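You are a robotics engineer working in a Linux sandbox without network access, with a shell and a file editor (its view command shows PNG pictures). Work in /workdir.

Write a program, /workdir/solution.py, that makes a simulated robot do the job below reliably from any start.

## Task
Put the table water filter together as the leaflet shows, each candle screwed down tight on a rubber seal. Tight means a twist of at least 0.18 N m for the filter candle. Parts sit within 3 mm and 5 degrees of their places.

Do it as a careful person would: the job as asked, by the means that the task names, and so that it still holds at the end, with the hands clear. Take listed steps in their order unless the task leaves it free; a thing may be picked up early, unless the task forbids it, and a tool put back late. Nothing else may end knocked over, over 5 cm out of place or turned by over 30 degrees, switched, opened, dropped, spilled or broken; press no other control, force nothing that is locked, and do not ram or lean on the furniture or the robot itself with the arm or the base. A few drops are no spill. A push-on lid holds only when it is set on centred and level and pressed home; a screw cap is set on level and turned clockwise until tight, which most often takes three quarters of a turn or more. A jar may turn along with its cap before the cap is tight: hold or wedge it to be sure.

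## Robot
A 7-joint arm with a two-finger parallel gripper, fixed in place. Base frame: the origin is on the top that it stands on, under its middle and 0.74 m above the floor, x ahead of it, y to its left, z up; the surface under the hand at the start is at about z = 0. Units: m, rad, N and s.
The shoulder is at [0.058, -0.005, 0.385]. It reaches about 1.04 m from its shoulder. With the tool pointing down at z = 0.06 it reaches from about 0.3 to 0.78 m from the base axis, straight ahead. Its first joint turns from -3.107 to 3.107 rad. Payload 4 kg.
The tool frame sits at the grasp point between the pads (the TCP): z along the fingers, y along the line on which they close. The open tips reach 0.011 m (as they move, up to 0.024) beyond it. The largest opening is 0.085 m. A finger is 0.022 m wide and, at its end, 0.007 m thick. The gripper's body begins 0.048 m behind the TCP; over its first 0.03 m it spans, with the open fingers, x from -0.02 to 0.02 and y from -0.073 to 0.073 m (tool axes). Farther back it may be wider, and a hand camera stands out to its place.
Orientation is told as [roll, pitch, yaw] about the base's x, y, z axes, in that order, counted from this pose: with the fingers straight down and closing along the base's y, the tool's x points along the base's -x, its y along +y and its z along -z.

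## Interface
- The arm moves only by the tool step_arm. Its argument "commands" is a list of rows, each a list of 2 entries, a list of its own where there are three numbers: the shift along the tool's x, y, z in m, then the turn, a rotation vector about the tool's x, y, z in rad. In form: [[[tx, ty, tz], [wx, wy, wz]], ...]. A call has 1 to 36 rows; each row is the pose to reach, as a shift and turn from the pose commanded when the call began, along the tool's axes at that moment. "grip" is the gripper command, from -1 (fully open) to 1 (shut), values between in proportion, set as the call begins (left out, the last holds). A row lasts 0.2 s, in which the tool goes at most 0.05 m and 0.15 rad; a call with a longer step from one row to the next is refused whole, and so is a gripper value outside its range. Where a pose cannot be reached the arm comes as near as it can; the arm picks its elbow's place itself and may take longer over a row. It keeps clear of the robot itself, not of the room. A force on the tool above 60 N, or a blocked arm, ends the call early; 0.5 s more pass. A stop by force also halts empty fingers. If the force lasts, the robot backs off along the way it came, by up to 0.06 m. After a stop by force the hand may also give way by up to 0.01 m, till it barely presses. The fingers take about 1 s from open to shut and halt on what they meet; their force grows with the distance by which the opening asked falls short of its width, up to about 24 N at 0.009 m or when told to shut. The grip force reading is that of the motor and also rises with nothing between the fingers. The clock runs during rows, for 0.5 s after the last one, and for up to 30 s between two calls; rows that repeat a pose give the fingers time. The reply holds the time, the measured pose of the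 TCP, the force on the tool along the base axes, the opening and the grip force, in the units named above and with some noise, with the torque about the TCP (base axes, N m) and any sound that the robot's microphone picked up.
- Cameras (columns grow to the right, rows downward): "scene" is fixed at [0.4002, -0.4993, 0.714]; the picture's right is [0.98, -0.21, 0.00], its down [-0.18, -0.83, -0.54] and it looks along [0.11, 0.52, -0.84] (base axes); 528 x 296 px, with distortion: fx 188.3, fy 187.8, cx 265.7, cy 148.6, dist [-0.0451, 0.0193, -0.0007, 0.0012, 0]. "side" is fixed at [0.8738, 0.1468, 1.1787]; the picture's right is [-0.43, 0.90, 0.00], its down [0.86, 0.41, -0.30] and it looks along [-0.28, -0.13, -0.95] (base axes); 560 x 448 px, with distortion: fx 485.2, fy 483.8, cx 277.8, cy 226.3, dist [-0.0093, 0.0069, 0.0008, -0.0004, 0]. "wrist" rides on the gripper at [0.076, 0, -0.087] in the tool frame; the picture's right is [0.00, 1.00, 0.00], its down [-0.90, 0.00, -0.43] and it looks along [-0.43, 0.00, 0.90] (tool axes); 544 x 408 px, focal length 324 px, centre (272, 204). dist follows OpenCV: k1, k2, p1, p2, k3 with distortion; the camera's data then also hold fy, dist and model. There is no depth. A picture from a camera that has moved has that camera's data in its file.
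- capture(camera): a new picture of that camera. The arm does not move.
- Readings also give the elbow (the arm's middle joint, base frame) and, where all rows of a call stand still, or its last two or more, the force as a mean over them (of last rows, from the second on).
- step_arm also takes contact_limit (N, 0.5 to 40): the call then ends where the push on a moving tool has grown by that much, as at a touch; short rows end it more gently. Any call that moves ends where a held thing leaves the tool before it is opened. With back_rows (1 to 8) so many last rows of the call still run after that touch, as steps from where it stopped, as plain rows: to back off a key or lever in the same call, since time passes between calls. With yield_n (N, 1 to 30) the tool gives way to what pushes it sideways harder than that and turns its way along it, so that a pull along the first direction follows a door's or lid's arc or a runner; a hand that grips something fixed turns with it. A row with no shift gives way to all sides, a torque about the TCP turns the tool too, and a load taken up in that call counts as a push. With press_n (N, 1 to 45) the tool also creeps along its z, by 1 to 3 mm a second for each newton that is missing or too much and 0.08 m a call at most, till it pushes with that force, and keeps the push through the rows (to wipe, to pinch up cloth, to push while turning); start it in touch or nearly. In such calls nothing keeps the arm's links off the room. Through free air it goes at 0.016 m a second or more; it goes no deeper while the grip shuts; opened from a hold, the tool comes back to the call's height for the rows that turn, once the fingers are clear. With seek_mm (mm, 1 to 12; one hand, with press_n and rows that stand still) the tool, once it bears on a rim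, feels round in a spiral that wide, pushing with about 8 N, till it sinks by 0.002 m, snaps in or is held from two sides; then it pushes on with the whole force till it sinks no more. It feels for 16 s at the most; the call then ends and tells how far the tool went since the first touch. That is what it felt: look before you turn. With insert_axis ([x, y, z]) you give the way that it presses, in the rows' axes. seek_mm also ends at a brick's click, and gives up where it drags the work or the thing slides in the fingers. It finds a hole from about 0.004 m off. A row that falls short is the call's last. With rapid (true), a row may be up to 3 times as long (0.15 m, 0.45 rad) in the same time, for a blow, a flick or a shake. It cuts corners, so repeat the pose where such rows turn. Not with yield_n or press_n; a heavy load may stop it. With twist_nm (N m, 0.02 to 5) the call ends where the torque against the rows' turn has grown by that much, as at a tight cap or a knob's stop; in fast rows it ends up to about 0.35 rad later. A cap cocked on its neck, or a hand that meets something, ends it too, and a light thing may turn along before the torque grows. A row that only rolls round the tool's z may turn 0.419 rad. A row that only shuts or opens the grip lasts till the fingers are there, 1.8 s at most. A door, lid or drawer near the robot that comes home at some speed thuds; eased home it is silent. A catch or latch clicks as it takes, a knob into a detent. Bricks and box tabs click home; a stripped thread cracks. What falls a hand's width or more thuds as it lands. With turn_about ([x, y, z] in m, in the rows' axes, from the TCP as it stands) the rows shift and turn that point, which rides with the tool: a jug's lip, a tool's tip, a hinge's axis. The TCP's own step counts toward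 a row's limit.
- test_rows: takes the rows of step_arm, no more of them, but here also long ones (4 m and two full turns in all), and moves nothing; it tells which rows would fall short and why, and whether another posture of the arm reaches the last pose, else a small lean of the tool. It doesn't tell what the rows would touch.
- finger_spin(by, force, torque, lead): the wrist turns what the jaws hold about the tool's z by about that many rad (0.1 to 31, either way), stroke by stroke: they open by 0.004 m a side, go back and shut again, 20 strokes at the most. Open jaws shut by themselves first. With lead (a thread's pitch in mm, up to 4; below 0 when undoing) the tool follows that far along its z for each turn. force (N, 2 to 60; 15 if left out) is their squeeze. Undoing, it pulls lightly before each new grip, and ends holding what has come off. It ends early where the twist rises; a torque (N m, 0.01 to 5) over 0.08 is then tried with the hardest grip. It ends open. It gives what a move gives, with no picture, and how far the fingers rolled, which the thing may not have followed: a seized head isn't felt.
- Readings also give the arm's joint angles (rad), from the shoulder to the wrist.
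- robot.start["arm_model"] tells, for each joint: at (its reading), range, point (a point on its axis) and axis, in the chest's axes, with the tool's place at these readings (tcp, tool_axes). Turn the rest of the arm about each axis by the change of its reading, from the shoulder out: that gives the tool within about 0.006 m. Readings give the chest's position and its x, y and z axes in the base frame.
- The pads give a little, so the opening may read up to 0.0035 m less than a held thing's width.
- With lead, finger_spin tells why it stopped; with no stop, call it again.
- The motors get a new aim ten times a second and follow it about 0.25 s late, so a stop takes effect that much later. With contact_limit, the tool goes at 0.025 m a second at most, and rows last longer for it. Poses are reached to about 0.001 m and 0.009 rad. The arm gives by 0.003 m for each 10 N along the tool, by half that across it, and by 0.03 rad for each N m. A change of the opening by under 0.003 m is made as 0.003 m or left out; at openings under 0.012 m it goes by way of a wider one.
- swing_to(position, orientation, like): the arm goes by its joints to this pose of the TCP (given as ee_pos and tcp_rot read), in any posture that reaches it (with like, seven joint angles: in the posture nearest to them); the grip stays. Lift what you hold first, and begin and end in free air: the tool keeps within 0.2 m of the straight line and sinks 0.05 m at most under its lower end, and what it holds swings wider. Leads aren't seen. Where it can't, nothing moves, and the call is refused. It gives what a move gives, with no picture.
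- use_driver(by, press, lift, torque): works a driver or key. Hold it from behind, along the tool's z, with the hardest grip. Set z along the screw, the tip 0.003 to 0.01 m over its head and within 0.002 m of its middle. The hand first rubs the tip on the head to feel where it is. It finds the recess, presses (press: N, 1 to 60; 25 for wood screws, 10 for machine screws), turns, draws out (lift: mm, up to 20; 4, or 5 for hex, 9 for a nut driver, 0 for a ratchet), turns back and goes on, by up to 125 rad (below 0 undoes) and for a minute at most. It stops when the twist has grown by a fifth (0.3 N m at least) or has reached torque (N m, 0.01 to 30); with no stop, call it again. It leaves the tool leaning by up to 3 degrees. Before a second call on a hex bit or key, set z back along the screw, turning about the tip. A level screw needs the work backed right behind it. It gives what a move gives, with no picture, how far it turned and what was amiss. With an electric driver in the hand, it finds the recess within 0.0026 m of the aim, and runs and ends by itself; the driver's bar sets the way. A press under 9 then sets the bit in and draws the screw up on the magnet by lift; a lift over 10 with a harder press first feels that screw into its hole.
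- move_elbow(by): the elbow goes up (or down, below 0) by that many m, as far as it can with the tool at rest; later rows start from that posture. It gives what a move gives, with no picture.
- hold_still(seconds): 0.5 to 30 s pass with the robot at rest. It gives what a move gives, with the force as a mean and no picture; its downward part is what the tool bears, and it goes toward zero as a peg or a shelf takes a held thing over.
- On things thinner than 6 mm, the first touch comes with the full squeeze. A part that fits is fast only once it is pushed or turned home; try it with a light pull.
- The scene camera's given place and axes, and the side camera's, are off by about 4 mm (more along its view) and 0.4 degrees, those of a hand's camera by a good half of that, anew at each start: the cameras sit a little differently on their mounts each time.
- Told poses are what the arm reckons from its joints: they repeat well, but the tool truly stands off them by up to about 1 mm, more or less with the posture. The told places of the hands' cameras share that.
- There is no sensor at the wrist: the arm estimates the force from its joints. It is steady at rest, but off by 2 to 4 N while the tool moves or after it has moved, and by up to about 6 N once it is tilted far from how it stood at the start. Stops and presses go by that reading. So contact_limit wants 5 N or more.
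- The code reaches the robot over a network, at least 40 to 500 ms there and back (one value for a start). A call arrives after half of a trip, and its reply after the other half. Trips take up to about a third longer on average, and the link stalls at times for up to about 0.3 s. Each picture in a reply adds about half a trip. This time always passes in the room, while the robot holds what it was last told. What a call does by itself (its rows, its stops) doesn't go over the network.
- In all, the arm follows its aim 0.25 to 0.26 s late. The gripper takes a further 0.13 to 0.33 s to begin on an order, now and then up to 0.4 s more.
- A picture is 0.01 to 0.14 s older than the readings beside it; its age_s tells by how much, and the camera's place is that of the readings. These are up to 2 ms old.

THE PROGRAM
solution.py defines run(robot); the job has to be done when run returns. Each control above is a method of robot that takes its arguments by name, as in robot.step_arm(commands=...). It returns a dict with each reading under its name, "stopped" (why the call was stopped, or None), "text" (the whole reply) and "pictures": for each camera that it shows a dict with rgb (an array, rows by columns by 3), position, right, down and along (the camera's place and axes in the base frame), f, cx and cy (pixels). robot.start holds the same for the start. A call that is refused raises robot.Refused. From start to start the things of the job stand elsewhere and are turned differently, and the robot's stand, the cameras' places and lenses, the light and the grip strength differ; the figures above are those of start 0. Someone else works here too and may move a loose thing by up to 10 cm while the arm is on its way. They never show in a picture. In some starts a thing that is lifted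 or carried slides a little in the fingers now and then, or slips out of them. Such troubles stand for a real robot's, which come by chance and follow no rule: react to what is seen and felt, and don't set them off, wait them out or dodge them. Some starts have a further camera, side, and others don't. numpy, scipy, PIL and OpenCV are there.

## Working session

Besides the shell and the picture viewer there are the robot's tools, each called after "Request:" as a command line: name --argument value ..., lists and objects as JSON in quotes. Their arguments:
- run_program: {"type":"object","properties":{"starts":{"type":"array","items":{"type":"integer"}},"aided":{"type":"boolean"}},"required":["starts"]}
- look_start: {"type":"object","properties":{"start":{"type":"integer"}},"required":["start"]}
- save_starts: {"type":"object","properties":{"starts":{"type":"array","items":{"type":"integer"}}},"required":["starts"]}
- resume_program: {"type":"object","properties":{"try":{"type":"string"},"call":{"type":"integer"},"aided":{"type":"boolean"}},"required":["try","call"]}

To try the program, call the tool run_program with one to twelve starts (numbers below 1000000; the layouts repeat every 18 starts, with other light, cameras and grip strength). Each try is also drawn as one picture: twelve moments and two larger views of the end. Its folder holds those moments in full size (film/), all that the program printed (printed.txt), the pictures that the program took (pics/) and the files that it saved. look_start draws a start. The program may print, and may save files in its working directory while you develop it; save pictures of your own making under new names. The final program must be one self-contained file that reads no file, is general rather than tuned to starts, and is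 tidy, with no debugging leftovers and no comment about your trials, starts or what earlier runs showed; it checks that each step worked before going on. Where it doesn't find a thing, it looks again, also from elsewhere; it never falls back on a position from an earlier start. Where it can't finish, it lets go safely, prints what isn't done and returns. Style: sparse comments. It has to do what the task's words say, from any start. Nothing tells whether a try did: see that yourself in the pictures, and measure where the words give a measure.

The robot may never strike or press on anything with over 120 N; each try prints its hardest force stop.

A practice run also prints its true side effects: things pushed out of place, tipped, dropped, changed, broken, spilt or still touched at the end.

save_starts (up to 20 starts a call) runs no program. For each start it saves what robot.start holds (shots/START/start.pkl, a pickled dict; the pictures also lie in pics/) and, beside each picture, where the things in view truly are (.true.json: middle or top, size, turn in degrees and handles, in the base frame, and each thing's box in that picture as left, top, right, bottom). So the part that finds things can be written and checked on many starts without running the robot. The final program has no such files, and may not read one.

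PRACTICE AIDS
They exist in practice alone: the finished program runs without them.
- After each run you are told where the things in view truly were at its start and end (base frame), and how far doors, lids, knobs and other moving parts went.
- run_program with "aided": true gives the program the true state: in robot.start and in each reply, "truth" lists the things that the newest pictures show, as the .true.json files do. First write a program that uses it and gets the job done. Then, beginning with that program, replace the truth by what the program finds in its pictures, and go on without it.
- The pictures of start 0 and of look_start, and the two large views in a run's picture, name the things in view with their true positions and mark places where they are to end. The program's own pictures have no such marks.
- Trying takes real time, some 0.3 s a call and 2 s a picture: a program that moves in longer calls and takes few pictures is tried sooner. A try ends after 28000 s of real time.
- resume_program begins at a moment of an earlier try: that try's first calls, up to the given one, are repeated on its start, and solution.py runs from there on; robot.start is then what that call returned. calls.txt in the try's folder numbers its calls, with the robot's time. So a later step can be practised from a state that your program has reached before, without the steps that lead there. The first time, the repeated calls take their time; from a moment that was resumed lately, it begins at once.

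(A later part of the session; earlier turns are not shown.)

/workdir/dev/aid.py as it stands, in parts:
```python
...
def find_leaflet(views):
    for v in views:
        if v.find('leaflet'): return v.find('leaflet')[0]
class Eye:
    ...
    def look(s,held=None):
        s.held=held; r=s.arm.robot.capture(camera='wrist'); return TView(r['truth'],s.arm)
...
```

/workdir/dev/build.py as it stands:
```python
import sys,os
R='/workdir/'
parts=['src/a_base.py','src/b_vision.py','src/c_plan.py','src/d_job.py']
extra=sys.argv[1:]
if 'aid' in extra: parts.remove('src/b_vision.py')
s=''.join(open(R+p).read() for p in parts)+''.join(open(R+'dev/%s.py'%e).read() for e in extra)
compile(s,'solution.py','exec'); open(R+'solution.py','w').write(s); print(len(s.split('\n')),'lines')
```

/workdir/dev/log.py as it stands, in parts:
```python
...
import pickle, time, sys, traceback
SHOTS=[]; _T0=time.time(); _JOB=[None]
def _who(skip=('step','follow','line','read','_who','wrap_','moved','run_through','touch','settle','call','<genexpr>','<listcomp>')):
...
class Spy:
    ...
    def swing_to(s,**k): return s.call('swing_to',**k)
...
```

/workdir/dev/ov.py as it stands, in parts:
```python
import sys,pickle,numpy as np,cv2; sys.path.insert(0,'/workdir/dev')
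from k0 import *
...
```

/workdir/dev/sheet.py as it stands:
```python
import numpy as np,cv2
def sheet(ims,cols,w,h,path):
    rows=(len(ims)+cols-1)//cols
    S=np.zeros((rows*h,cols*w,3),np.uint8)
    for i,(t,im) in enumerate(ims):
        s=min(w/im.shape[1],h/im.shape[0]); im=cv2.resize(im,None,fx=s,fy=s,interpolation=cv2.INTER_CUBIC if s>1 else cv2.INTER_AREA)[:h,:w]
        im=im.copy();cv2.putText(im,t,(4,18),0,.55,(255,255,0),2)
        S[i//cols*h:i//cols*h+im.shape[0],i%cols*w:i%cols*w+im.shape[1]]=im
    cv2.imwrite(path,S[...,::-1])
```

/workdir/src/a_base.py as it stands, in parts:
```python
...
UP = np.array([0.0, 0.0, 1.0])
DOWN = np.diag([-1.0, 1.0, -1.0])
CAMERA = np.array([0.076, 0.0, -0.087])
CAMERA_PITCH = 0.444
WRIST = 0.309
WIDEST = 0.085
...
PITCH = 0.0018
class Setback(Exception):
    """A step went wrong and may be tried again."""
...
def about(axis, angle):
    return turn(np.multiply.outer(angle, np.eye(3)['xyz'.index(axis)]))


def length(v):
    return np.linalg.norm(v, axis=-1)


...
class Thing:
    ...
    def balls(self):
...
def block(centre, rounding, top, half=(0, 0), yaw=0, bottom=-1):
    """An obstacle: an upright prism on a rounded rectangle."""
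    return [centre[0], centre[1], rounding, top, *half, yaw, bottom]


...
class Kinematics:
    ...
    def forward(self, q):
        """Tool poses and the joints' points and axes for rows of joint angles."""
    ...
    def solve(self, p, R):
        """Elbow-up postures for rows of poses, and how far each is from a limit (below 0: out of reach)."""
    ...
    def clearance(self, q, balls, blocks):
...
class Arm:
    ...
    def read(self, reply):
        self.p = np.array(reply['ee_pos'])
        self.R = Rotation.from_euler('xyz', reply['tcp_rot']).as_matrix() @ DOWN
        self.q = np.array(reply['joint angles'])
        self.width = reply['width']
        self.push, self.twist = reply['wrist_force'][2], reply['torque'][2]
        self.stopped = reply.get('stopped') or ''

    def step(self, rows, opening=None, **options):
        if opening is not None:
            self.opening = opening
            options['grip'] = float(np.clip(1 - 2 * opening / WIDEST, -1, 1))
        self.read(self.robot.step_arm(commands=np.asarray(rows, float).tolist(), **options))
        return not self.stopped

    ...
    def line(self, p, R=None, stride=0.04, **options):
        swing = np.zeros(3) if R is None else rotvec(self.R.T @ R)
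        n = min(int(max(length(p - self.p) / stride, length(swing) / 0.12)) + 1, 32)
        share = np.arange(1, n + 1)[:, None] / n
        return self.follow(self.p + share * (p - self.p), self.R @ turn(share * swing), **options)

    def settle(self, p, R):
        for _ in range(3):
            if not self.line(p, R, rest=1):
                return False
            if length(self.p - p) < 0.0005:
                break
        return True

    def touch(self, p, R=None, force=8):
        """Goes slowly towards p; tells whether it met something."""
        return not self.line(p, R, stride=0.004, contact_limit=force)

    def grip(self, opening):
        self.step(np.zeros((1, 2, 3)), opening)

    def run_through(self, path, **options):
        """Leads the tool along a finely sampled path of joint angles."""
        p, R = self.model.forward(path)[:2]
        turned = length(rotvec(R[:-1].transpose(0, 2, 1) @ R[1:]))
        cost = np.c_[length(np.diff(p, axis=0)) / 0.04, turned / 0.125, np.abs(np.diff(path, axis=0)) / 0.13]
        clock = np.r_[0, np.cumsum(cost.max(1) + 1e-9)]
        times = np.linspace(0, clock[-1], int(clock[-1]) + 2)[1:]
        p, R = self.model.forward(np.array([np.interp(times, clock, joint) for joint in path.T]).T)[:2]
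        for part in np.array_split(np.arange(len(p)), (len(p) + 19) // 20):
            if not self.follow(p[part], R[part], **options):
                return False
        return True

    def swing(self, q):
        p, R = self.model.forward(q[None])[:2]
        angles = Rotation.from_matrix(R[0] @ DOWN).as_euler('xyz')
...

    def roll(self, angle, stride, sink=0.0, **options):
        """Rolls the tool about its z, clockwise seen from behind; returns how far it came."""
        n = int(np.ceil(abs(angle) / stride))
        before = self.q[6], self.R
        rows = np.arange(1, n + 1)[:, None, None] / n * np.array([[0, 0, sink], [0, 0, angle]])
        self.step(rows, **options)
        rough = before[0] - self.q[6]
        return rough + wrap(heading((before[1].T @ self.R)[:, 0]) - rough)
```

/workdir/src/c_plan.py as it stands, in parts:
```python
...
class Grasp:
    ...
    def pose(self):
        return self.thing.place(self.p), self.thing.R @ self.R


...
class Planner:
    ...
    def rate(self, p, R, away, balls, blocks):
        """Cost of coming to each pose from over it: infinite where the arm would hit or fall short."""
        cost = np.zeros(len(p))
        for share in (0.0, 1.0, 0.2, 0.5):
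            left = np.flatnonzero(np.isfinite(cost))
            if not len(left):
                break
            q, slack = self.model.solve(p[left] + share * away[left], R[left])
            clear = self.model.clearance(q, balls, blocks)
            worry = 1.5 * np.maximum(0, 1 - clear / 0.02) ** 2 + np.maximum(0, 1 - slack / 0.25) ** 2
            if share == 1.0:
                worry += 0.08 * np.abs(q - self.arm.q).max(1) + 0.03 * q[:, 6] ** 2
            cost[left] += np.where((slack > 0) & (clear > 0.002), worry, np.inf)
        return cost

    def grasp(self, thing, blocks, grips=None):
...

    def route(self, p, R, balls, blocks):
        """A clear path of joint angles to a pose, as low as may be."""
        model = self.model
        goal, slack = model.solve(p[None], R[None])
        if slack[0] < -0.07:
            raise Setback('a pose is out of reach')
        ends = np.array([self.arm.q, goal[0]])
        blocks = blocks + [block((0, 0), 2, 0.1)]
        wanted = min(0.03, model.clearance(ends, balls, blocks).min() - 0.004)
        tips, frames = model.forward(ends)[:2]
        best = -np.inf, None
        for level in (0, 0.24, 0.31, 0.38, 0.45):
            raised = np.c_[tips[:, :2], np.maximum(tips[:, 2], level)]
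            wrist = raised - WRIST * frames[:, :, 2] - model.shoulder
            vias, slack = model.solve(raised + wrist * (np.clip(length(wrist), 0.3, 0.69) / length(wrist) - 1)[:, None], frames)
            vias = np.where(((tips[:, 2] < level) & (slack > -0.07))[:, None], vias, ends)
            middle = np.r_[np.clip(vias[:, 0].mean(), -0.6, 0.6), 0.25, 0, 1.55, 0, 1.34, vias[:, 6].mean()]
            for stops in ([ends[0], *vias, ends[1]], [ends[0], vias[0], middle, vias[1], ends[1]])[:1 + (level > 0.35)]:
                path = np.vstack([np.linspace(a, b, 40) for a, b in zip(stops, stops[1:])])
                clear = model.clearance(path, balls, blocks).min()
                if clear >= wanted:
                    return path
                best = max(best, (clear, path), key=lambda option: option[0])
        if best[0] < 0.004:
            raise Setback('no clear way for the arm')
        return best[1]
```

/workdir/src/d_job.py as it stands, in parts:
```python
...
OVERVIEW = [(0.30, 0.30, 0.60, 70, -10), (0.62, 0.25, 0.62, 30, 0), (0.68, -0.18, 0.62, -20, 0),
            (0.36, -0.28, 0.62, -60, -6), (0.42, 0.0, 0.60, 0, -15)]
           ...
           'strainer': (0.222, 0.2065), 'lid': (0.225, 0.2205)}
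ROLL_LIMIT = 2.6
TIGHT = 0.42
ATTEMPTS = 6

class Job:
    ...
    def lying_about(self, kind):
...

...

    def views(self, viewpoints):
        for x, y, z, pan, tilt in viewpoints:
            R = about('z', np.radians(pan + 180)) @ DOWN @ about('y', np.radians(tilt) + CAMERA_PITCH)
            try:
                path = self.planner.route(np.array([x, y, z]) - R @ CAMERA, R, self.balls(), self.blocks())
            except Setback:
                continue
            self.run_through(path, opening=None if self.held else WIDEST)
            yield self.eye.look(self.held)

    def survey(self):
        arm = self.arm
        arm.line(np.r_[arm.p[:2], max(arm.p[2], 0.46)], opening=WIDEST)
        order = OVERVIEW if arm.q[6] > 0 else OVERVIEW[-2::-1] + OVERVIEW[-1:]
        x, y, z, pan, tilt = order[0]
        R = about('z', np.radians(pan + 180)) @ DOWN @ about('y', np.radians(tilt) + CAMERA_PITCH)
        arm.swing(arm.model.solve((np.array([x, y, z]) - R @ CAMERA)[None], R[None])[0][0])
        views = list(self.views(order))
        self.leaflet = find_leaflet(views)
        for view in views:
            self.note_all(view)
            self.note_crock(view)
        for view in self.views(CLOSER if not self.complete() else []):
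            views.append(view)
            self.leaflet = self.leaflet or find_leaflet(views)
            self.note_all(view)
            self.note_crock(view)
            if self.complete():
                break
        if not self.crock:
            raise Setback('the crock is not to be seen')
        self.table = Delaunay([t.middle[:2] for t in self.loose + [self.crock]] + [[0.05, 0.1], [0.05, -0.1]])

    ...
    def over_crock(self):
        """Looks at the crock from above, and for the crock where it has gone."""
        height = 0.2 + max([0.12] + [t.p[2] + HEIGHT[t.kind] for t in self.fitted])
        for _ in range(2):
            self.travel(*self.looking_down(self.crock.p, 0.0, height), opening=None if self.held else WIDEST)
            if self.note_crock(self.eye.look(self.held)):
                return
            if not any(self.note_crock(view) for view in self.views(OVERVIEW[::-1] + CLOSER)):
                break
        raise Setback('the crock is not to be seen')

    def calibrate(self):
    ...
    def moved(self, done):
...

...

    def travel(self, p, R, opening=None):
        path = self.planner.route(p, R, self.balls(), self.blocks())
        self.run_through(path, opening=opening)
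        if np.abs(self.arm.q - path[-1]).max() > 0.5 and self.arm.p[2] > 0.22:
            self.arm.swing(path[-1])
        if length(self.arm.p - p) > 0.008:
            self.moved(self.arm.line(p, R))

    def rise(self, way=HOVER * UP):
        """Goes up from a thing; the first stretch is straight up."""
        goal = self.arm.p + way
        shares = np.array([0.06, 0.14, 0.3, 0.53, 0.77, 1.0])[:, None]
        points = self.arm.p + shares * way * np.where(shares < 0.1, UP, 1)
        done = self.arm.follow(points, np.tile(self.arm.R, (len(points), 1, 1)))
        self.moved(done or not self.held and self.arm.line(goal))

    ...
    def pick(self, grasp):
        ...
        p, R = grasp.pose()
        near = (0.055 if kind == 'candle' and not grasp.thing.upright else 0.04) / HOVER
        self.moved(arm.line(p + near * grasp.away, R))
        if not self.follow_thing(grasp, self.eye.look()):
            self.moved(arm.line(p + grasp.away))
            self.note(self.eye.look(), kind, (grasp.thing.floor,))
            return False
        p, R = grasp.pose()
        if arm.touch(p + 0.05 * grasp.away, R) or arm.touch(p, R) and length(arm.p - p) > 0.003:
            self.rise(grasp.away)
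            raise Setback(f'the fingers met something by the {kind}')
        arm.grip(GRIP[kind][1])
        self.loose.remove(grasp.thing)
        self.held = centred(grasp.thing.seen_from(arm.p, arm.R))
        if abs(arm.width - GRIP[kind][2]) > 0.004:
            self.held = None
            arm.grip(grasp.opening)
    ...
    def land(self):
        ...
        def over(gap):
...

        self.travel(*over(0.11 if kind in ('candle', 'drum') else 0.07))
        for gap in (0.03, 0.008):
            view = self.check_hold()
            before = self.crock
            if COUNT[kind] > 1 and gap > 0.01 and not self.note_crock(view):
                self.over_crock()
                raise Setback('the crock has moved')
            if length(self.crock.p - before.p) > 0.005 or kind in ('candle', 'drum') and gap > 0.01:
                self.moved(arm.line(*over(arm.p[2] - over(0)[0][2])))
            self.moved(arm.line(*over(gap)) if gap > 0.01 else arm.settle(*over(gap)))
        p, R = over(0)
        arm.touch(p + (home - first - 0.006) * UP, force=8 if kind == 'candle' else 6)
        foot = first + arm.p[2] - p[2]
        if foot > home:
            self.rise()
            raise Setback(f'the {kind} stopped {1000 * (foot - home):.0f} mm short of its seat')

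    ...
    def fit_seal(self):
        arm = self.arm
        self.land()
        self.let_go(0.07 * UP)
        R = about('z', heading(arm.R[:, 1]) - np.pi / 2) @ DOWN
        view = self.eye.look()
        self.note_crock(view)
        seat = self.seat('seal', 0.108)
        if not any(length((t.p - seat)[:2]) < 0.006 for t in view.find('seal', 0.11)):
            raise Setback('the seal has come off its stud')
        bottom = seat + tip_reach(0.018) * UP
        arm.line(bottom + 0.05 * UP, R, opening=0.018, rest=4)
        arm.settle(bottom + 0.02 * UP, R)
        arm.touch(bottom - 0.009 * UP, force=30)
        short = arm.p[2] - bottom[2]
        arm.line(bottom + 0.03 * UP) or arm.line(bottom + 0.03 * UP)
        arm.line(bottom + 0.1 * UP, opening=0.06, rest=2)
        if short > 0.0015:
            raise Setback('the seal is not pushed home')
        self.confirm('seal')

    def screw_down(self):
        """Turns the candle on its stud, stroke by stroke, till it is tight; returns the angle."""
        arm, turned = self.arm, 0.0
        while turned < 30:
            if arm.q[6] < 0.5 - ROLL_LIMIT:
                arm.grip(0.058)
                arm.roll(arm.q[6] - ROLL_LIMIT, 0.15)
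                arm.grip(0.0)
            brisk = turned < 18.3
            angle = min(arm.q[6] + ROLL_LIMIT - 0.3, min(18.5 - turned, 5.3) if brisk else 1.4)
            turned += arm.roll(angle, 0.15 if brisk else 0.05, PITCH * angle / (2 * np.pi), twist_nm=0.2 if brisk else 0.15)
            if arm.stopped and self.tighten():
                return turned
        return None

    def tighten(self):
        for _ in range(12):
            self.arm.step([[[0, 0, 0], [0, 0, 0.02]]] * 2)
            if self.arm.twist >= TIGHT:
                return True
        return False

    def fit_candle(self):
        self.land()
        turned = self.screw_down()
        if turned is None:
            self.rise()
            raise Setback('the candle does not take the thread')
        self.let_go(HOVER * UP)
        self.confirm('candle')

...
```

```bash
cd /workdir; sed -e 's/step_arm<//' -e 's/stopped in row/STOP/' runs/013_start0/printed.txt | grep -v -e "picture" -e "in hand" | awk '($1>=227 && $1<=252)||($1>=286&&$1<=290)||($1>=304 && $1<=380)' | sed -e 's/ F\[[^]]* \([^ ]*\)\]/ Fz\1/' -e 's/q\[[^]]* \([^ ]*\)\]/q7 \1/' | cut -c1-125 | grep -v -e "pick" -e rise
```

```text
227 t433/452 roll<screw_down n19 p[0.4546 -0.0117 0.185] q7 0.11 Fz-0.2 Tz0.0 w0.0445 g23.8 STOP 13: the torque grew by the a
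228 t434/454 tighten<screw_down n2 p[0.4546 -0.0117 0.185] q7 0.1 Fz2.1 Tz0.13 w0.0445 g24.1 
229 t435/456 tighten<screw_down n2 p[0.4546 -0.0117 0.185] q7 0.08 Fz2.4 Tz-0.04 w0.0445 g23.5 
230 t436/458 tighten<screw_down n2 p[0.4546 -0.0117 0.1851] q7 0.07 Fz0.9 Tz0.0 w0.0445 g23.7 
231 t437/460 tighten<screw_down n2 p[0.4546 -0.0117 0.1851] q7 0.05 Fz0.9 Tz-0.11 w0.0445 g23.3 
232 t438/462 tighten<screw_down n2 p[0.4546 -0.0117 0.1851] q7 0.04 Fz0.8 Tz-0.01 w0.0445 g22.1 
233 t439/464 tighten<screw_down n2 p[0.4546 -0.0117 0.1851] q7 0.02 Fz3.0 Tz-0.07 w0.0445 g23.7 
234 t440/466 tighten<screw_down n2 p[0.4546 -0.0117 0.1851] q7 0.0 Fz2.4 Tz-0.06 w0.0445 g23.2 
235 t441/469 tighten<screw_down n2 p[0.4546 -0.0117 0.1851] q7 -0.01 Fz2.1 Tz-0.1 w0.0441 g23.6 
236 t442/471 tighten<screw_down n2 p[0.4545 -0.0117 0.1852] q7 -0.03 Fz1.7 Tz-0.12 w0.0441 g22.9 
237 t444/474 tighten<screw_down n2 p[0.4545 -0.0118 0.1852] q7 -0.04 Fz0.9 Tz-0.06 w0.0441 g23.2 
238 t445/476 tighten<screw_down n2 p[0.4545 -0.0118 0.1852] q7 -0.06 Fz1.0 Tz-0.06 w0.0441 g23.1 
239 t446/478 tighten<screw_down n2 p[0.4545 -0.0118 0.1852] q7 -0.07 Fz0.6 Tz0.0 w0.0441 g22.5 
240 t448/483 roll<screw_down n7 p[0.4545 -0.0119 0.185] q7 -0.85 Fz0.5 Tz-0.06 w0.0441 g22.8 
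241 t449/486 roll<screw_down n28 p[0.4551 -0.0121 0.1849] q7 -0.89 Fz0.2 Tz0.11 w0.0435 g21.3 STOP 3: the torque grew by the 
242 t450/489 tighten<screw_down n2 p[0.4551 -0.0121 0.1849] q7 -0.9 Fz0.3 Tz0.02 w0.0435 g21.7 
243 t451/492 tighten<screw_down n2 p[0.4551 -0.0121 0.185] q7 -0.92 Fz0.5 Tz-0.06 w0.0435 g22.3 
244 t452/495 tighten<screw_down n2 p[0.455 -0.0121 0.185] q7 -0.93 Fz0.7 Tz0.08 w0.0435 g21.5 
245 t454/498 tighten<screw_down n2 p[0.455 -0.0121 0.185] q7 -0.95 Fz0.5 Tz0.03 w0.0435 g21.4 
246 t455/500 tighten<screw_down n2 p[0.455 -0.0121 0.185] q7 -0.96 Fz0.7 Tz0.16 w0.0435 g21.3 
247 t456/503 tighten<screw_down n2 p[0.455 -0.0121 0.185] q7 -0.97 Fz0.5 Tz0.29 w0.0435 g22.1 
248 t457/506 tighten<screw_down n2 p[0.455 -0.0121 0.185] q7 -0.99 Fz0.4 Tz0.22 w0.0435 g21.9 
249 t458/509 tighten<screw_down n2 p[0.455 -0.0121 0.185] q7 -1.0 Fz0.2 Tz0.31 w0.0431 g21.1 
250 t459/512 tighten<screw_down n2 p[0.455 -0.0121 0.185] q7 -1.01 Fz1.0 Tz0.37 w0.0435 g21.6 
251 t460/515 tighten<screw_down n2 p[0.4549 -0.012 0.185] q7 -1.03 Fz0.9 Tz0.44 w0.0435 g20.9 
252 t462/518 grip<let_go n1 p[0.455 -0.0121 0.185] q7 -1.04 Fz0.7 Tz-0.09 w0.0659 g0.1 
286 t516/567 land<fit_candle n2 p[0.5114 -0.0682 0.226] q7 -0.11 Fz-1.6 Tz0.03 w0.0441 g24.0 
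288 t517/569 land<fit_candle n2 p[0.5121 -0.0684 0.2041] q7 -0.12 Fz-1.0 Tz-0.11 w0.0441 g23.8 
289 t519/572 land<fit_candle n5 p[0.5117 -0.068 0.19] q7 -0.12 Fz1.8 Tz0.05 w0.0441 g23.2 STOP 5: the force on the tool chang
290 t523/581 roll<screw_down n15 p[0.5105 -0.0687 0.1894] q7 -1.85 Fz1.0 Tz0.05 w0.0441 g23.8 
304 t549/629 tighten<screw_down n2 p[0.5106 -0.0688 0.1897] q7 0.59 Fz-1.2 Tz-0.04 w0.0448 g23.9 
305 t550/632 tighten<screw_down n2 p[0.5106 -0.0688 0.1897] q7 0.57 Fz-1.3 Tz0.03 w0.0448 g23.7 
306 t551/634 tighten<screw_down n2 p[0.5105 -0.0688 0.1897] q7 0.56 Fz-0.9 Tz0.08 w0.0448 g23.6 
307 t552/637 tighten<screw_down n2 p[0.5105 -0.0688 0.1897] q7 0.54 Fz-0.6 Tz0.04 w0.0448 g23.5 
308 t556/648 roll<screw_down n19 p[0.5114 -0.0676 0.1883] q7 -1.71 Fz0.8 Tz-0.02 w0.0448 g23.6 
309 t558/652 roll<screw_down n4 p[0.5116 -0.068 0.1881] q7 -2.19 Fz1.8 Tz0.0 w0.0448 g23.7 
310 t560/655 grip<screw_down n1 p[0.5106 -0.0688 0.1885] q7 -2.18 Fz1.2 Tz-0.02 w0.058 g0.1 
311 t567/659 roll<screw_down n32 p[0.5101 -0.0685 0.1889] q7 1.62 Fz0.6 Tz0.01 w0.058 g0.0 
312 t569/662 grip<screw_down n1 p[0.511 -0.0684 0.1893] q7 1.63 Fz3.6 Tz-0.06 w0.0452 g23.9 
313 t577/681 roll<screw_down n27 p[0.5113 -0.0683 0.188] q7 -1.48 Fz4.5 Tz-0.02 w0.0452 g23.6 
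314 t579/686 roll<screw_down n6 p[0.5113 -0.0684 0.1877] q7 -2.15 Fz2.6 Tz-0.07 w0.0452 g23.5 
315 t581/689 grip<screw_down n1 p[0.5112 -0.0684 0.1876] q7 -2.15 Fz0.2 Tz-0.05 w0.0576 g0.0 
316 t588/693 roll<screw_down n32 p[0.5106 -0.0689 0.1868] q7 1.63 Fz-0.3 Tz-0.06 w0.0576 g0.1 
317 t590/696 grip<screw_down n1 p[0.5112 -0.0687 0.1873] q7 1.63 Fz-0.3 Tz-0.04 w0.0456 g23.3 
318 t596/712 roll<screw_down n27 p[0.511 -0.0677 0.1862] q7 -1.47 Fz0.5 Tz0.05 w0.0456 g23.8 
319 t598/717 roll<screw_down n6 p[0.5113 -0.0681 0.1859] q7 -2.14 Fz1.2 Tz-0.21 w0.0456 g23.4 
320 t599/720 grip<screw_down n1 p[0.5103 -0.069 0.1859] q7 -2.14 Fz1.3 Tz-0.12 w0.058 g0.0 
321 t606/724 roll<screw_down n32 p[0.5103 -0.0685 0.1855] q7 1.62 Fz0.4 Tz0.01 w0.058 g0.1 
322 t608/727 grip<screw_down n1 p[0.511 -0.0686 0.1862] q7 1.62 Fz0.8 Tz0.0 w0.0456 g23.2 
323 t611/736 roll<screw_down n12 p[0.5108 -0.0684 0.1857] q7 0.21 Fz0.4 Tz0.03 w0.0456 g23.3 
324 t613/741 roll<screw_down n28 p[0.5109 -0.0684 0.1856] q7 0.04 Fz0.8 Tz-0.25 w0.0456 g23.0 STOP 6: the torque grew by the 
325 t614/745 tighten<screw_down n2 p[0.511 -0.0684 0.1856] q7 0.03 Fz1.1 Tz0.22 w0.0456 g24.0 
326 t615/748 tighten<screw_down n2 p[0.5109 -0.0684 0.1856] q7 0.02 Fz0.7 Tz0.27 w0.0456 g23.8 
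327 t616/752 tighten<screw_down n2 p[0.5109 -0.0684 0.1856] q7 0.0 Fz1.1 Tz0.22 w0.0452 g23.8 
328 t617/755 tighten<screw_down n2 p[0.5109 -0.0684 0.1856] q7 -0.01 Fz1.4 Tz0.35 w0.0452 g23.4 
329 t618/758 tighten<screw_down n2 p[0.511 -0.0684 0.1856] q7 -0.03 Fz1.8 Tz0.28 w0.0452 g22.7 
330 t619/761 tighten<screw_down n2 p[0.511 -0.0684 0.1857] q7 -0.04 Fz1.6 Tz0.34 w0.0448 g22.6 
331 t620/765 tighten<screw_down n2 p[0.5111 -0.0685 0.1857] q7 -0.06 Fz1.9 Tz0.35 w0.0448 g22.1 
332 t622/768 tighten<screw_down n2 p[0.511 -0.0685 0.1857] q7 -0.07 Fz1.9 Tz0.31 w0.0448 g22.2 
333 t623/772 tighten<screw_down n2 p[0.511 -0.0685 0.1857] q7 -0.09 Fz2.0 Tz0.2 w0.0448 g21.6 
334 t624/775 tighten<screw_down n2 p[0.5109 -0.0685 0.1857] q7 -0.1 Fz1.4 Tz0.34 w0.0445 g20.7 
335 t625/778 tighten<screw_down n2 p[0.5109 -0.0684 0.1857] q7 -0.12 Fz1.4 Tz0.16 w0.0445 g20.9 
336 t626/781 tighten<screw_down n2 p[0.5109 -0.0685 0.1858] q7 -0.14 Fz1.3 Tz0.17 w0.0441 g19.7 
337 t627/784 roll<screw_down n28 p[0.511 -0.0685 0.186] q7 -0.21 Fz1.3 Tz-0.44 w0.0431 g18.8 STOP 4: the torque grew by the a
338 t628/787 tighten<screw_down n2 p[0.511 -0.0685 0.186] q7 -0.21 Fz1.2 Tz0.05 w0.0431 g23.2 
339 t630/790 tighten<screw_down n2 p[0.511 -0.0685 0.186] q7 -0.22 Fz1.1 Tz0.59 w0.0431 g23.4 
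340 t631/793 grip<let_go n1 p[0.511 -0.0684 0.186] q7 -0.23 Fz1.2 Tz0.02 w0.0655 g0.1 
352 t648/808 travel<land n10 p[0.4884 0.0215 0.3345] q7 -0.2 Fz-0.5 Tz-0.05 w0.0036 g20.0 
354 t650/810 land<fit_on_top n1 p[0.488 0.0214 0.3344] q7 -0.2 Fz-0.9 Tz-0.05 w0.0036 g20.6 
355 t651/811 land<fit_on_top n2 p[0.4891 0.0223 0.2548] q7 -0.17 Fz-1.1 Tz0.13 w0.0036 g20.1 
357 t652/812 land<fit_on_top n2 p[0.4879 0.0217 0.2332] q7 -0.17 Fz-0.2 Tz-0.05 w0.0036 g20.3 
358 t654/813 land<fit_on_top n2 p[0.489 0.0218 0.2339] q7 -0.18 Fz-0.2 Tz-0.04 w0.0036 g20.5 
359 t655/814 land<fit_on_top n2 p[0.4882 0.0218 0.2332] q7 -0.17 Fz-1.1 Tz-0.05 w0.0036 g20.3 
360 t656/818 land<fit_on_top n5 p[0.4889 0.0225 0.2183] q7 -0.16 Fz-0.3 Tz0.1 w0.0036 g20.4 STOP 5: the force on the tool cha
361 t658/820 grip<let_go n1 p[0.4889 0.0225 0.2183] q7 -0.16 Fz1.6 Tz-0.08 w0.03 g0.1 
373 t676/836 travel<land n14 p[0.4681 -0.056 0.3239] q7 0.96 Fz0.2 Tz-0.07 w0.016 g23.1 
375 t678/838 land<fit_on_top n2 p[0.4671 -0.0559 0.2829] q7 0.95 Fz0.9 Tz0.13 w0.016 g24.1 
377 t679/840 land<fit_on_top n2 p[0.4671 -0.0562 0.2607] q7 0.93 Fz0.5 Tz0.01 w0.016 g23.7 
378 t680/841 land<fit_on_top n2 p[0.4672 -0.0552 0.262] q7 0.94 Fz0.0 Tz0.0 w0.016 g24.2 
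379 t681/842 land<fit_on_top n2 p[0.4674 -0.0553 0.2608] q7 0.94 Fz-0.3 Tz0.08 w0.016 g23.2 
380 t684/847 land<fit_on_top n8 p[0.4674 -0.0558 0.235] q7 0.92 Fz1.5 Tz0.06 w0.016 g23.9 STOP 8: the force on the tool chang
```

```bash
cd /workdir; cat > dev/ed.py <<'E'
def sub(path,old,new,n=1):
    p='/workdir/src/'+path; s=open(p).read()
    assert s.count(old)>=1,('missing',old[:60]); assert n!=1 or s.count(old)==1,('many',old[:60])
    open(p,'w').write(s.replace(old,new))
def cut(path,a,b,new):
    p='/workdir/src/'+path; s=open(p).read(); assert s.count(a)==1,('start',a,s.count(a)); i=s.index(a); j=s.index(b,i+1) if b else len(s)
    open(p,'w').write(s[:i]+new+s[j:])
E
python3 - <<'E'
import sys; sys.path.insert(0,'/workdir/dev')
from ed import *
cut('a_base.py','    def settle(self','    def touch(','')
cut('a_base.py','    def run_through(self','    def roll(','''    def swing(self, q, pose=None, splits=2):
        """Goes by the joints, which keeps the elbow where it was planned to be."""
        p, R = pose or [a[0] for a in self.model.forward(q[None])[:2]]
        angles = Rotation.from_matrix(R @ DOWN).as_euler('xyz')
        try:
            self.read(self.robot.swing_to(position=p.tolist(), orientation=angles.tolist(), like=q.tolist()))
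        except self.robot.Refused:
            if not splits:
                raise
            return self.swing((self.q + q) / 2, None, splits - 1) and self.swing(q, pose, splits - 1)
        return not self.stopped

''')
cut('c_plan.py','    def route(self',None,'''    def route(self, p, R, balls, blocks):
        """Postures to pass through on a clear way to a pose, as low as may be."""
        model = self.model
        goal, slack = model.solve(p[None], R[None])
        if slack[0] < -0.07:
            raise Setback('a pose is out of reach')
        ends = np.array([self.arm.q, goal[0]])
        blocks = blocks + [block((0, 0), 2, 0.1)]
        wanted = min(0.03, model.clearance(ends, balls, blocks).min() - 0.004)
        tips, frames = model.forward(ends)[:2]
        options = [[]]
        for level in (0.24, 0.31, 0.38, 0.45):
            raised = np.c_[tips[:, :2], np.maximum(tips[:, 2], level)]
            wrist = raised - WRIST * frames[:, :, 2] - model.shoulder
            raised += wrist * (np.clip(length(wrist), 0.3, 0.69) / length(wrist) - 1)[:, None]
            vias, slack = model.solve(raised, frames)
            first, last = ([q] if ok else [] for q, ok in zip(vias, (tips[:, 2] < level - 0.02) & (slack > -0.07)))
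            options += [first, last, first + last]
        middle = np.r_[np.clip(ends[:, 0].mean(), -0.6, 0.6), 0.25, 0, 1.55, 0, 1.34, ends[:, 6].mean()]
        best = -np.inf, None
        for vias in options + [first + [middle] + last]:
            stops = [ends[0], *vias, ends[1]]
            path = np.vstack([np.linspace(a, b, 50) for a, b in zip(stops, stops[1:])])
            clear = model.clearance(path, balls, blocks).min()
            if clear >= wanted:
                return stops[1:]
            best = max(best, (clear, stops[1:]), key=lambda option: option[0])
        if best[0] < 0.004:
            raise Setback('no clear way for the arm')
        return best[1]
''')
sub('c_plan.py',"worry += 0.08 * np.abs(q - self.arm.q).max(1) + 0.03 * q[:, 6] ** 2","worry += 0.1 * np.abs(q - self.arm.q).max(1) + 0.1 * q[:, 6] ** 2")
cut('d_job.py','    def views(self','        self.leaflet = find_leaflet(views)\n        for view in views','''    def views(self, viewpoints):
        for x, y, z, pan, tilt in viewpoints:
            R = about('z', np.radians(pan + 180)) @ DOWN @ about('y', np.radians(tilt) + CAMERA_PITCH)
            try:
                self.travel(np.array([x, y, z]) - R @ CAMERA, R, None if self.held else WIDEST)
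            except Setback:
                continue
            yield self.eye.look(self.held)

    def survey(self):
        arm = self.arm
        arm.line(np.r_[arm.p[:2], max(arm.p[2], 0.44)], opening=WIDEST)
        views = list(self.views(OVERVIEW if arm.q[0] > 0 else OVERVIEW[-2::-1] + OVERVIEW[-1:]))
''')
cut('d_job.py','    def run_through(self','    def rise(','''    def travel(self, p, R, opening=None):
        if opening and abs(opening - self.arm.opening) > 0.002:
            self.arm.grip(opening)
        *vias, goal = self.planner.route(p, R, self.balls(), self.blocks())
        for q in vias:
            self.moved(self.arm.swing(q))
        self.moved(self.arm.swing(goal, (p, R)))

''')
sub('d_job.py',"if arm.touch(p + 0.05 * grasp.away, R) or arm.touch(p, R) and length(arm.p - p) > 0.003:","if arm.touch(p, R) and length(arm.p - p) > 0.003:")
sub('d_job.py',"self.moved(arm.line(*over(gap)) if gap > 0.01 else arm.settle(*over(gap)))","self.moved(arm.line(*over(gap)))")
sub('d_job.py',"arm.settle(bottom + 0.02 * UP, R)","arm.line(bottom + 0.02 * UP, R)")
sub('d_job.py',"if length(self.crock.p - before.p) > 0.005 or kind in ('candle', 'drum') and gap > 0.01:","if length(self.crock.p - before.p) > 0.005:")
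cut('d_job.py','    def screw_down(self','    def fit_candle','''    def screw_down(self):
        """Turns the candle on its stud, stroke by stroke, till it is tight; returns the angle."""
        arm, turned, room = self.arm, 0.0, STROKE / 2 + self.arm.q[6]
        for _ in range(30):
            if room < 0.2:
                arm.grip(0.058)
                for _ in range(2):
                    room -= arm.roll(room / 2 - STROKE / 2, 0.15)
                arm.grip(0.0)
            brisk = turned < 17.6
            angle = min(room, min(17.8 - turned, STROKE / 2) if brisk else 1.7)
            rolled = arm.roll(angle, 0.15 if brisk else 0.05, PITCH * angle / (2 * np.pi), twist_nm=0.28 if brisk else 0.2)
            turned, room = turned + rolled, room - rolled
            if arm.stopped and self.tighten():
                return turned
            if turned > 28:
                break
        return None

    def tighten(self):
        """Goes on in small steps; one reading of the twist is too noisy to go by."""
        felt = [0.0] * 3
        while len(felt) < 7 or len(felt) < 13 and np.mean(felt[-2:]) > 0.12:
            self.arm.step([[[0, 0, 0], [0, 0, 0.035]]] * 2)
            felt.append(self.arm.twist)
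            if np.mean(felt[-2:]) > 0.35 or np.mean(felt[-4:]) > 0.24:
                return True
        return False

''')
sub('d_job.py',"                for _ in range(2):\n                    room -= arm.roll(room / 2 - STROKE / 2, 0.15)\n","                room -= arm.roll(-STROKE / 2, 0.15)\n                room -= arm.roll(room - STROKE, 0.15)\n")
sub('d_job.py',"ROLL_LIMIT = 2.6\nTIGHT = 0.42\n","STROKE = 6.0\n")
sub('d_job.py',"        turned = self.screw_down()\n","        turned = self.screw_down()\n        print('turned', turned)\n")
s=open('/workdir/dev/log.py').read()
s=s.replace("SHOTS=[];","_F=open('log.txt','w',buffering=1); _print=print\ndef print(*a):\n    _print(*a,file=_F)\n    if str(a[0]).startswith(('Setback','Stopped','The filter')): _print(*a)\nSHOTS=[];")
open('/workdir/dev/log.py','w').write(s)
E
cat > dev/tour.py <<'E'


def dev_run(robot):
    j=Job(robot); j.complete=lambda:False
    j.survey()
    if j.crock: j.calibrate()
    for kind,n in (('seal',1),('candle',3),('drum',1),('strainer',1),('lid',1)):
        for t in j.lying_about(kind)[:n]:
            g=j.planner.grasp(t,j.blocks(t))
            if not np.isfinite(g.cost): continue
            p,R=g.pose()
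            try: j.travel(p+g.away,R,g.opening)
            except Exception as e: print('Setback',e); continue
            j.eye.look(); j.arm.line(p+.4*g.away,R); j.eye.look(); j.arm.line(p+g.away,R)
E
python3 dev/build.py aid tour log
```

```text
988 lines
```

Request:
run_program --starts '[19,27,29]' --aided true

```text
start 19: the program ran to its end; ended at 124 s after 69 calls; force stops 0; side effects: none; picture: runs/014_start19/film.png
truly, at the start (base frame, m): rubber seal middle [0.898, -0.021, 0.004], turned -24.0 degrees; rubber seal middle [0.58, -0.267, 0.004], turned -107.0 degrees; rubber seal middle [0.655, -0.28, 0.004], turned 120.0 degrees; filter drum middle [0.737, -0.044, 0.061], turned -85.0 degrees; silt strainer middle [0.317, -0.036, 0.011], turned 1.0 degrees; filter lid middle [0.947, -0.265, 0.017], turned 14.0 degrees; filter candle middle [0.308, -0.189, 0.023], turned 170.0 degrees; filter candle middle [0.464, 0.066, 0.023], turned 163.0 degrees; filter candle middle [0.169, -0.22, 0.023], turned -60.0 degrees; filter crock middle [0.53, -0.112, 0.06], turned 0.0 degrees
truly, at the end (base frame, m): rubber seal middle [0.898, -0.021, 0.004], turned -24.0 degrees; rubber seal middle [0.58, -0.267, 0.004], turned -107.0 degrees; rubber seal middle [0.655, -0.28, 0.004], turned 120.0 degrees; filter drum middle [0.737, -0.044, 0.061], turned -85.0 degrees; silt strainer middle [0.317, -0.036, 0.011], turned 1.0 degrees; filter lid middle [0.947, -0.265, 0.017], turned 14.0 degrees; filter candle middle [0.308, -0.189, 0.023], turned 170.0 degrees; filter candle middle [0.464, 0.066, 0.023], turned 163.0 degrees; filter candle middle [0.169, -0.22, 0.023], turned -60.0 degrees

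start 27: the program ran to its end; ended at 161 s after 75 calls; force stops 0; side effects: none; picture: runs/014_start27/film.png
truly, at the start (base frame, m): rubber seal middle [0.348, 0.272, 0.004], turned -113.0 degrees; rubber seal middle [0.104, 0.233, 0.004], turned -119.0 degrees; rubber seal middle [0.181, 0.298, 0.004], turned -138.0 degrees; filter drum middle [0.239, 0.159, 0.061], turned 130.0 degrees; silt strainer middle [0.506, -0.261, 0.011], turned 167.0 degrees; filter lid middle [-0.022, 0.319, 0.017], turned -158.0 degrees; filter candle middle [0.586, -0.106, 0.023], turned -136.0 degrees; filter candle middle [0.647, 0.064, 0.023], turned -148.0 degrees; filter candle middle [0.726, -0.151, 0.023], turned 46.0 degrees; filter crock middle [0.411, 0.03, 0.06], turned 135.0 degrees; filter leaflet middle [0.237, -0.341, 0.133], turned 133.0 degrees
truly, at the end (base frame, m): rubber seal middle [0.348, 0.272, 0.004], turned -113.0 degrees; rubber seal middle [0.104, 0.233, 0.004], turned -119.0 degrees; rubber seal middle [0.181, 0.298, 0.004], turned -138.0 degrees; filter drum middle [0.239, 0.159, 0.061], turned 130.0 degrees; silt strainer middle [0.506, -0.261, 0.011], turned 167.0 degrees; filter lid middle [-0.022, 0.319, 0.017], turned -158.0 degrees; filter candle middle [0.586, -0.106, 0.023], turned -136.0 degrees; filter candle middle [0.647, 0.064, 0.023], turned -148.0 degrees; filter candle middle [0.726, -0.151, 0.023], turned 46.0 degrees

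start 29: the program ran to its end; ended at 144 s after 76 calls; force stops 0; side effects: none; picture: runs/014_start29/film.png
truly, at the start (base frame, m): rubber seal middle [0.275, 0.151, 0.004], turned 136.0 degrees; rubber seal middle [0.241, 0.09, 0.004], turned -166.0 degrees; rubber seal middle [0.117, -0.368, 0.004], turned 156.0 degrees; filter drum middle [0.318, -0.268, 0.061], turned -129.0 degrees; silt strainer middle [0.685, 0.111, 0.011], turned -107.0 degrees; filter lid middle [-0.041, -0.277, 0.017], turned 121.0 degrees; filter candle middle [0.34, 0.202, 0.023], turned 86.0 degrees; filter candle middle [0.453, 0.171, 0.023], turned -12.0 degrees; filter candle middle [0.496, 0.304, 0.023], turned -30.0 degrees; filter crock middle [0.395, -0.013, 0.06], turned -135.0 degrees; filter leaflet middle [0.771, -0.179, 0.133], turned -139.0 degrees
truly, at the end (base frame, m): rubber seal middle [0.275, 0.151, 0.004], turned 136.0 degrees; rubber seal middle [0.241, 0.09, 0.004], turned -166.0 degrees; rubber seal middle [0.117, -0.368, 0.004], turned 156.0 degrees; filter drum middle [0.318, -0.268, 0.061], turned -129.0 degrees; silt strainer middle [0.685, 0.111, 0.011], turned -107.0 degrees; filter lid middle [-0.041, -0.277, 0.017], turned 121.0 degrees; filter candle middle [0.34, 0.202, 0.023], turned 86.0 degrees; filter candle middle [0.453, 0.171, 0.023], turned -12.0 degrees; filter candle middle [0.496, 0.304, 0.023], turned -30.0 degrees
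```

```bash
cd /workdir; grep -h -i -e stopped -e setback -e Trace runs/014_*/log.txt | cut -c1-250; cat > dev/data.py <<'E'
import pickle,cv2,glob,sys,numpy as np
sys.path.insert(0,'/workdir/dev')
from sheet import sheet
def load(run):
    d=glob.glob('/workdir/runs/'+run+'*/shots.pkl'); assert len(d)==1,d
    S=pickle.load(open(d[0],'rb'))
    for s in S: s['pic']['rgb']=cv2.imdecode(s['pic']['rgb'],1)
    return S
if __name__=='__main__':
    S=load(sys.argv[1]); idx=eval(sys.argv[2]); cols=int(sys.argv[3]) if len(sys.argv)>3 else 5; w=min(544,1900//cols)
    sheet([(f"{i} {S[i]['who'].split('<')[1]}",S[i]['pic']['rgb']) for i in idx if i<len(S)],cols,w,w*3//4,'/tmp/a.png')
E
python3 dev/data.py 014_start27 "range(30)" 6; sed -n '1,30p' runs/014_start27/log.txt | grep -v picture | cut -c1-140
```

```text
  1 t1/1 step_arm<survey<dev_run n2 p[0.4488 -0.1001 0.4404] q[0.41 0.26 0.89 1.52 -0.21 1.45 -2.66] F[-1.1 1.3 1.2] Tz0.03 w0.0851 g0.1 
  2 t11/7 swing_to<swing<travel n0 p[0.2829 0.2532 0.4958] q[0.72 -0.12 0.0 1.72 -0.14 1.31 0.52] F[-0.1 2.5 3.2] Tz0.05 w0.0851 g0.0 
  4 t14/9 swing_to<swing<travel n0 p[0.5937 0.2337 0.5083] q[0.38 0.33 -0.0 1.22 -0.07 1.16 0.16] F[-1.6 2.5 1.6] Tz-0.15 w0.0851 g0.1 
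  6 t18/12 swing_to<swing<travel n0 p[0.651 -0.1698 0.5086] q[-0.24 0.41 0.04 1.1 0.02 1.19 -0.08] F[-0.2 1.6 2.2] Tz-0.18 w0.0851 g0.1 
  8 t21/14 swing_to<swing<travel n0 p[0.3383 -0.2425 0.5127] q[-0.5 -0.1 0.09 1.66 0.16 1.27 -0.48] F[-1.1 0.6 2.3] Tz0.02 w0.0851 g0.0 
 10 t24/16 swing_to<swing<travel n0 p[0.3607 0.0005 0.5006] q[-0.01 -0.17 -0.01 1.73 0.0 1.4 0.0] F[-0.6 0.5 1.9] Tz-0.15 w0.0851 g0.1 
 12 t29/19 swing_to<swing<travel n0 p[0.1696 0.3355 0.4037] q[1.16 0.04 -0.05 1.84 -0.05 1.14 0.38] F[-0.7 -0.4 2.6] Tz-0.08 w0.0851 g0.0 
 14 t32/21 swing_to<swing<travel n0 p[0.4222 0.4211 0.4116] q[0.87 0.35 -0.01 1.48 0.05 0.96 -0.12] F[-0.3 1.2 3.1] Tz-0.03 w0.0851 g0.1 
 16 t36/23 swing_to<swing<travel n0 p[0.4904 0.0794 0.4205] q[0.21 0.18 0.01 1.63 0.03 1.15 -0.21] F[0.9 2.7 2.0] Tz-0.04 w0.0851 g0.0 
 18 t40/26 swing_to<swing<travel n0 p[0.839 -0.0005 0.4048] q[-0.01 0.75 -0.01 0.93 0.0 0.84 0.0] F[-2.0 1.8 1.6] Tz-0.11 w0.0851 g0.0 
 20 t43/28 swing_to<swing<travel n0 p[0.5484 -0.3338 0.4422] q[-0.57 0.42 0.02 1.26 0.03 1.1 -0.12] F[-0.2 2.0 1.8] Tz-0.1 w0.0851 g0.0 
 22 t46/30 swing_to<swing<travel n0 p[0.1946 -0.3211 0.4206] q[-1.08 -0.02 0.04 1.85 0.07 1.14 -0.38] F[-0.2 0.8 2.3] Tz0.0 w0.0851 g0.0 
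 24 t53/35 swing_to<swing<travel n0 p[0.36 0.0341 0.2801] q[0.07 0.16 -0.04 2.14 0.01 0.83 -2.17] F[1.4 1.4 3.9] Tz-0.05 w0.0851 g0.1 
 26 t59/39 swing_to<swing<travel n0 p[0.3986 0.0506 0.2452] q[0.12 0.31 -0.03 2.08 0.01 0.75 -0.82] F[0.9 2.5 2.6] Tz-0.07 w0.0851 g0.0 
 28 t64/42 swing_to<swing<travel n0 p[0.3767 0.0652 0.3302] q[0.2 0.13 0.01 1.99 -0.0 1.03 0.55] F[-0.8 1.1 2.3] Tz-0.2 w0.0851 g0.1 
 30 t71/46 swing_to<swing<travel n0 p[0.432 0.0145 0.2455] q[0.03 0.37 -0.0 1.99 0.01 0.78 2.1] F[-0.8 2.8 2.8] Tz-0.15 w0.0851 g0.1 
```

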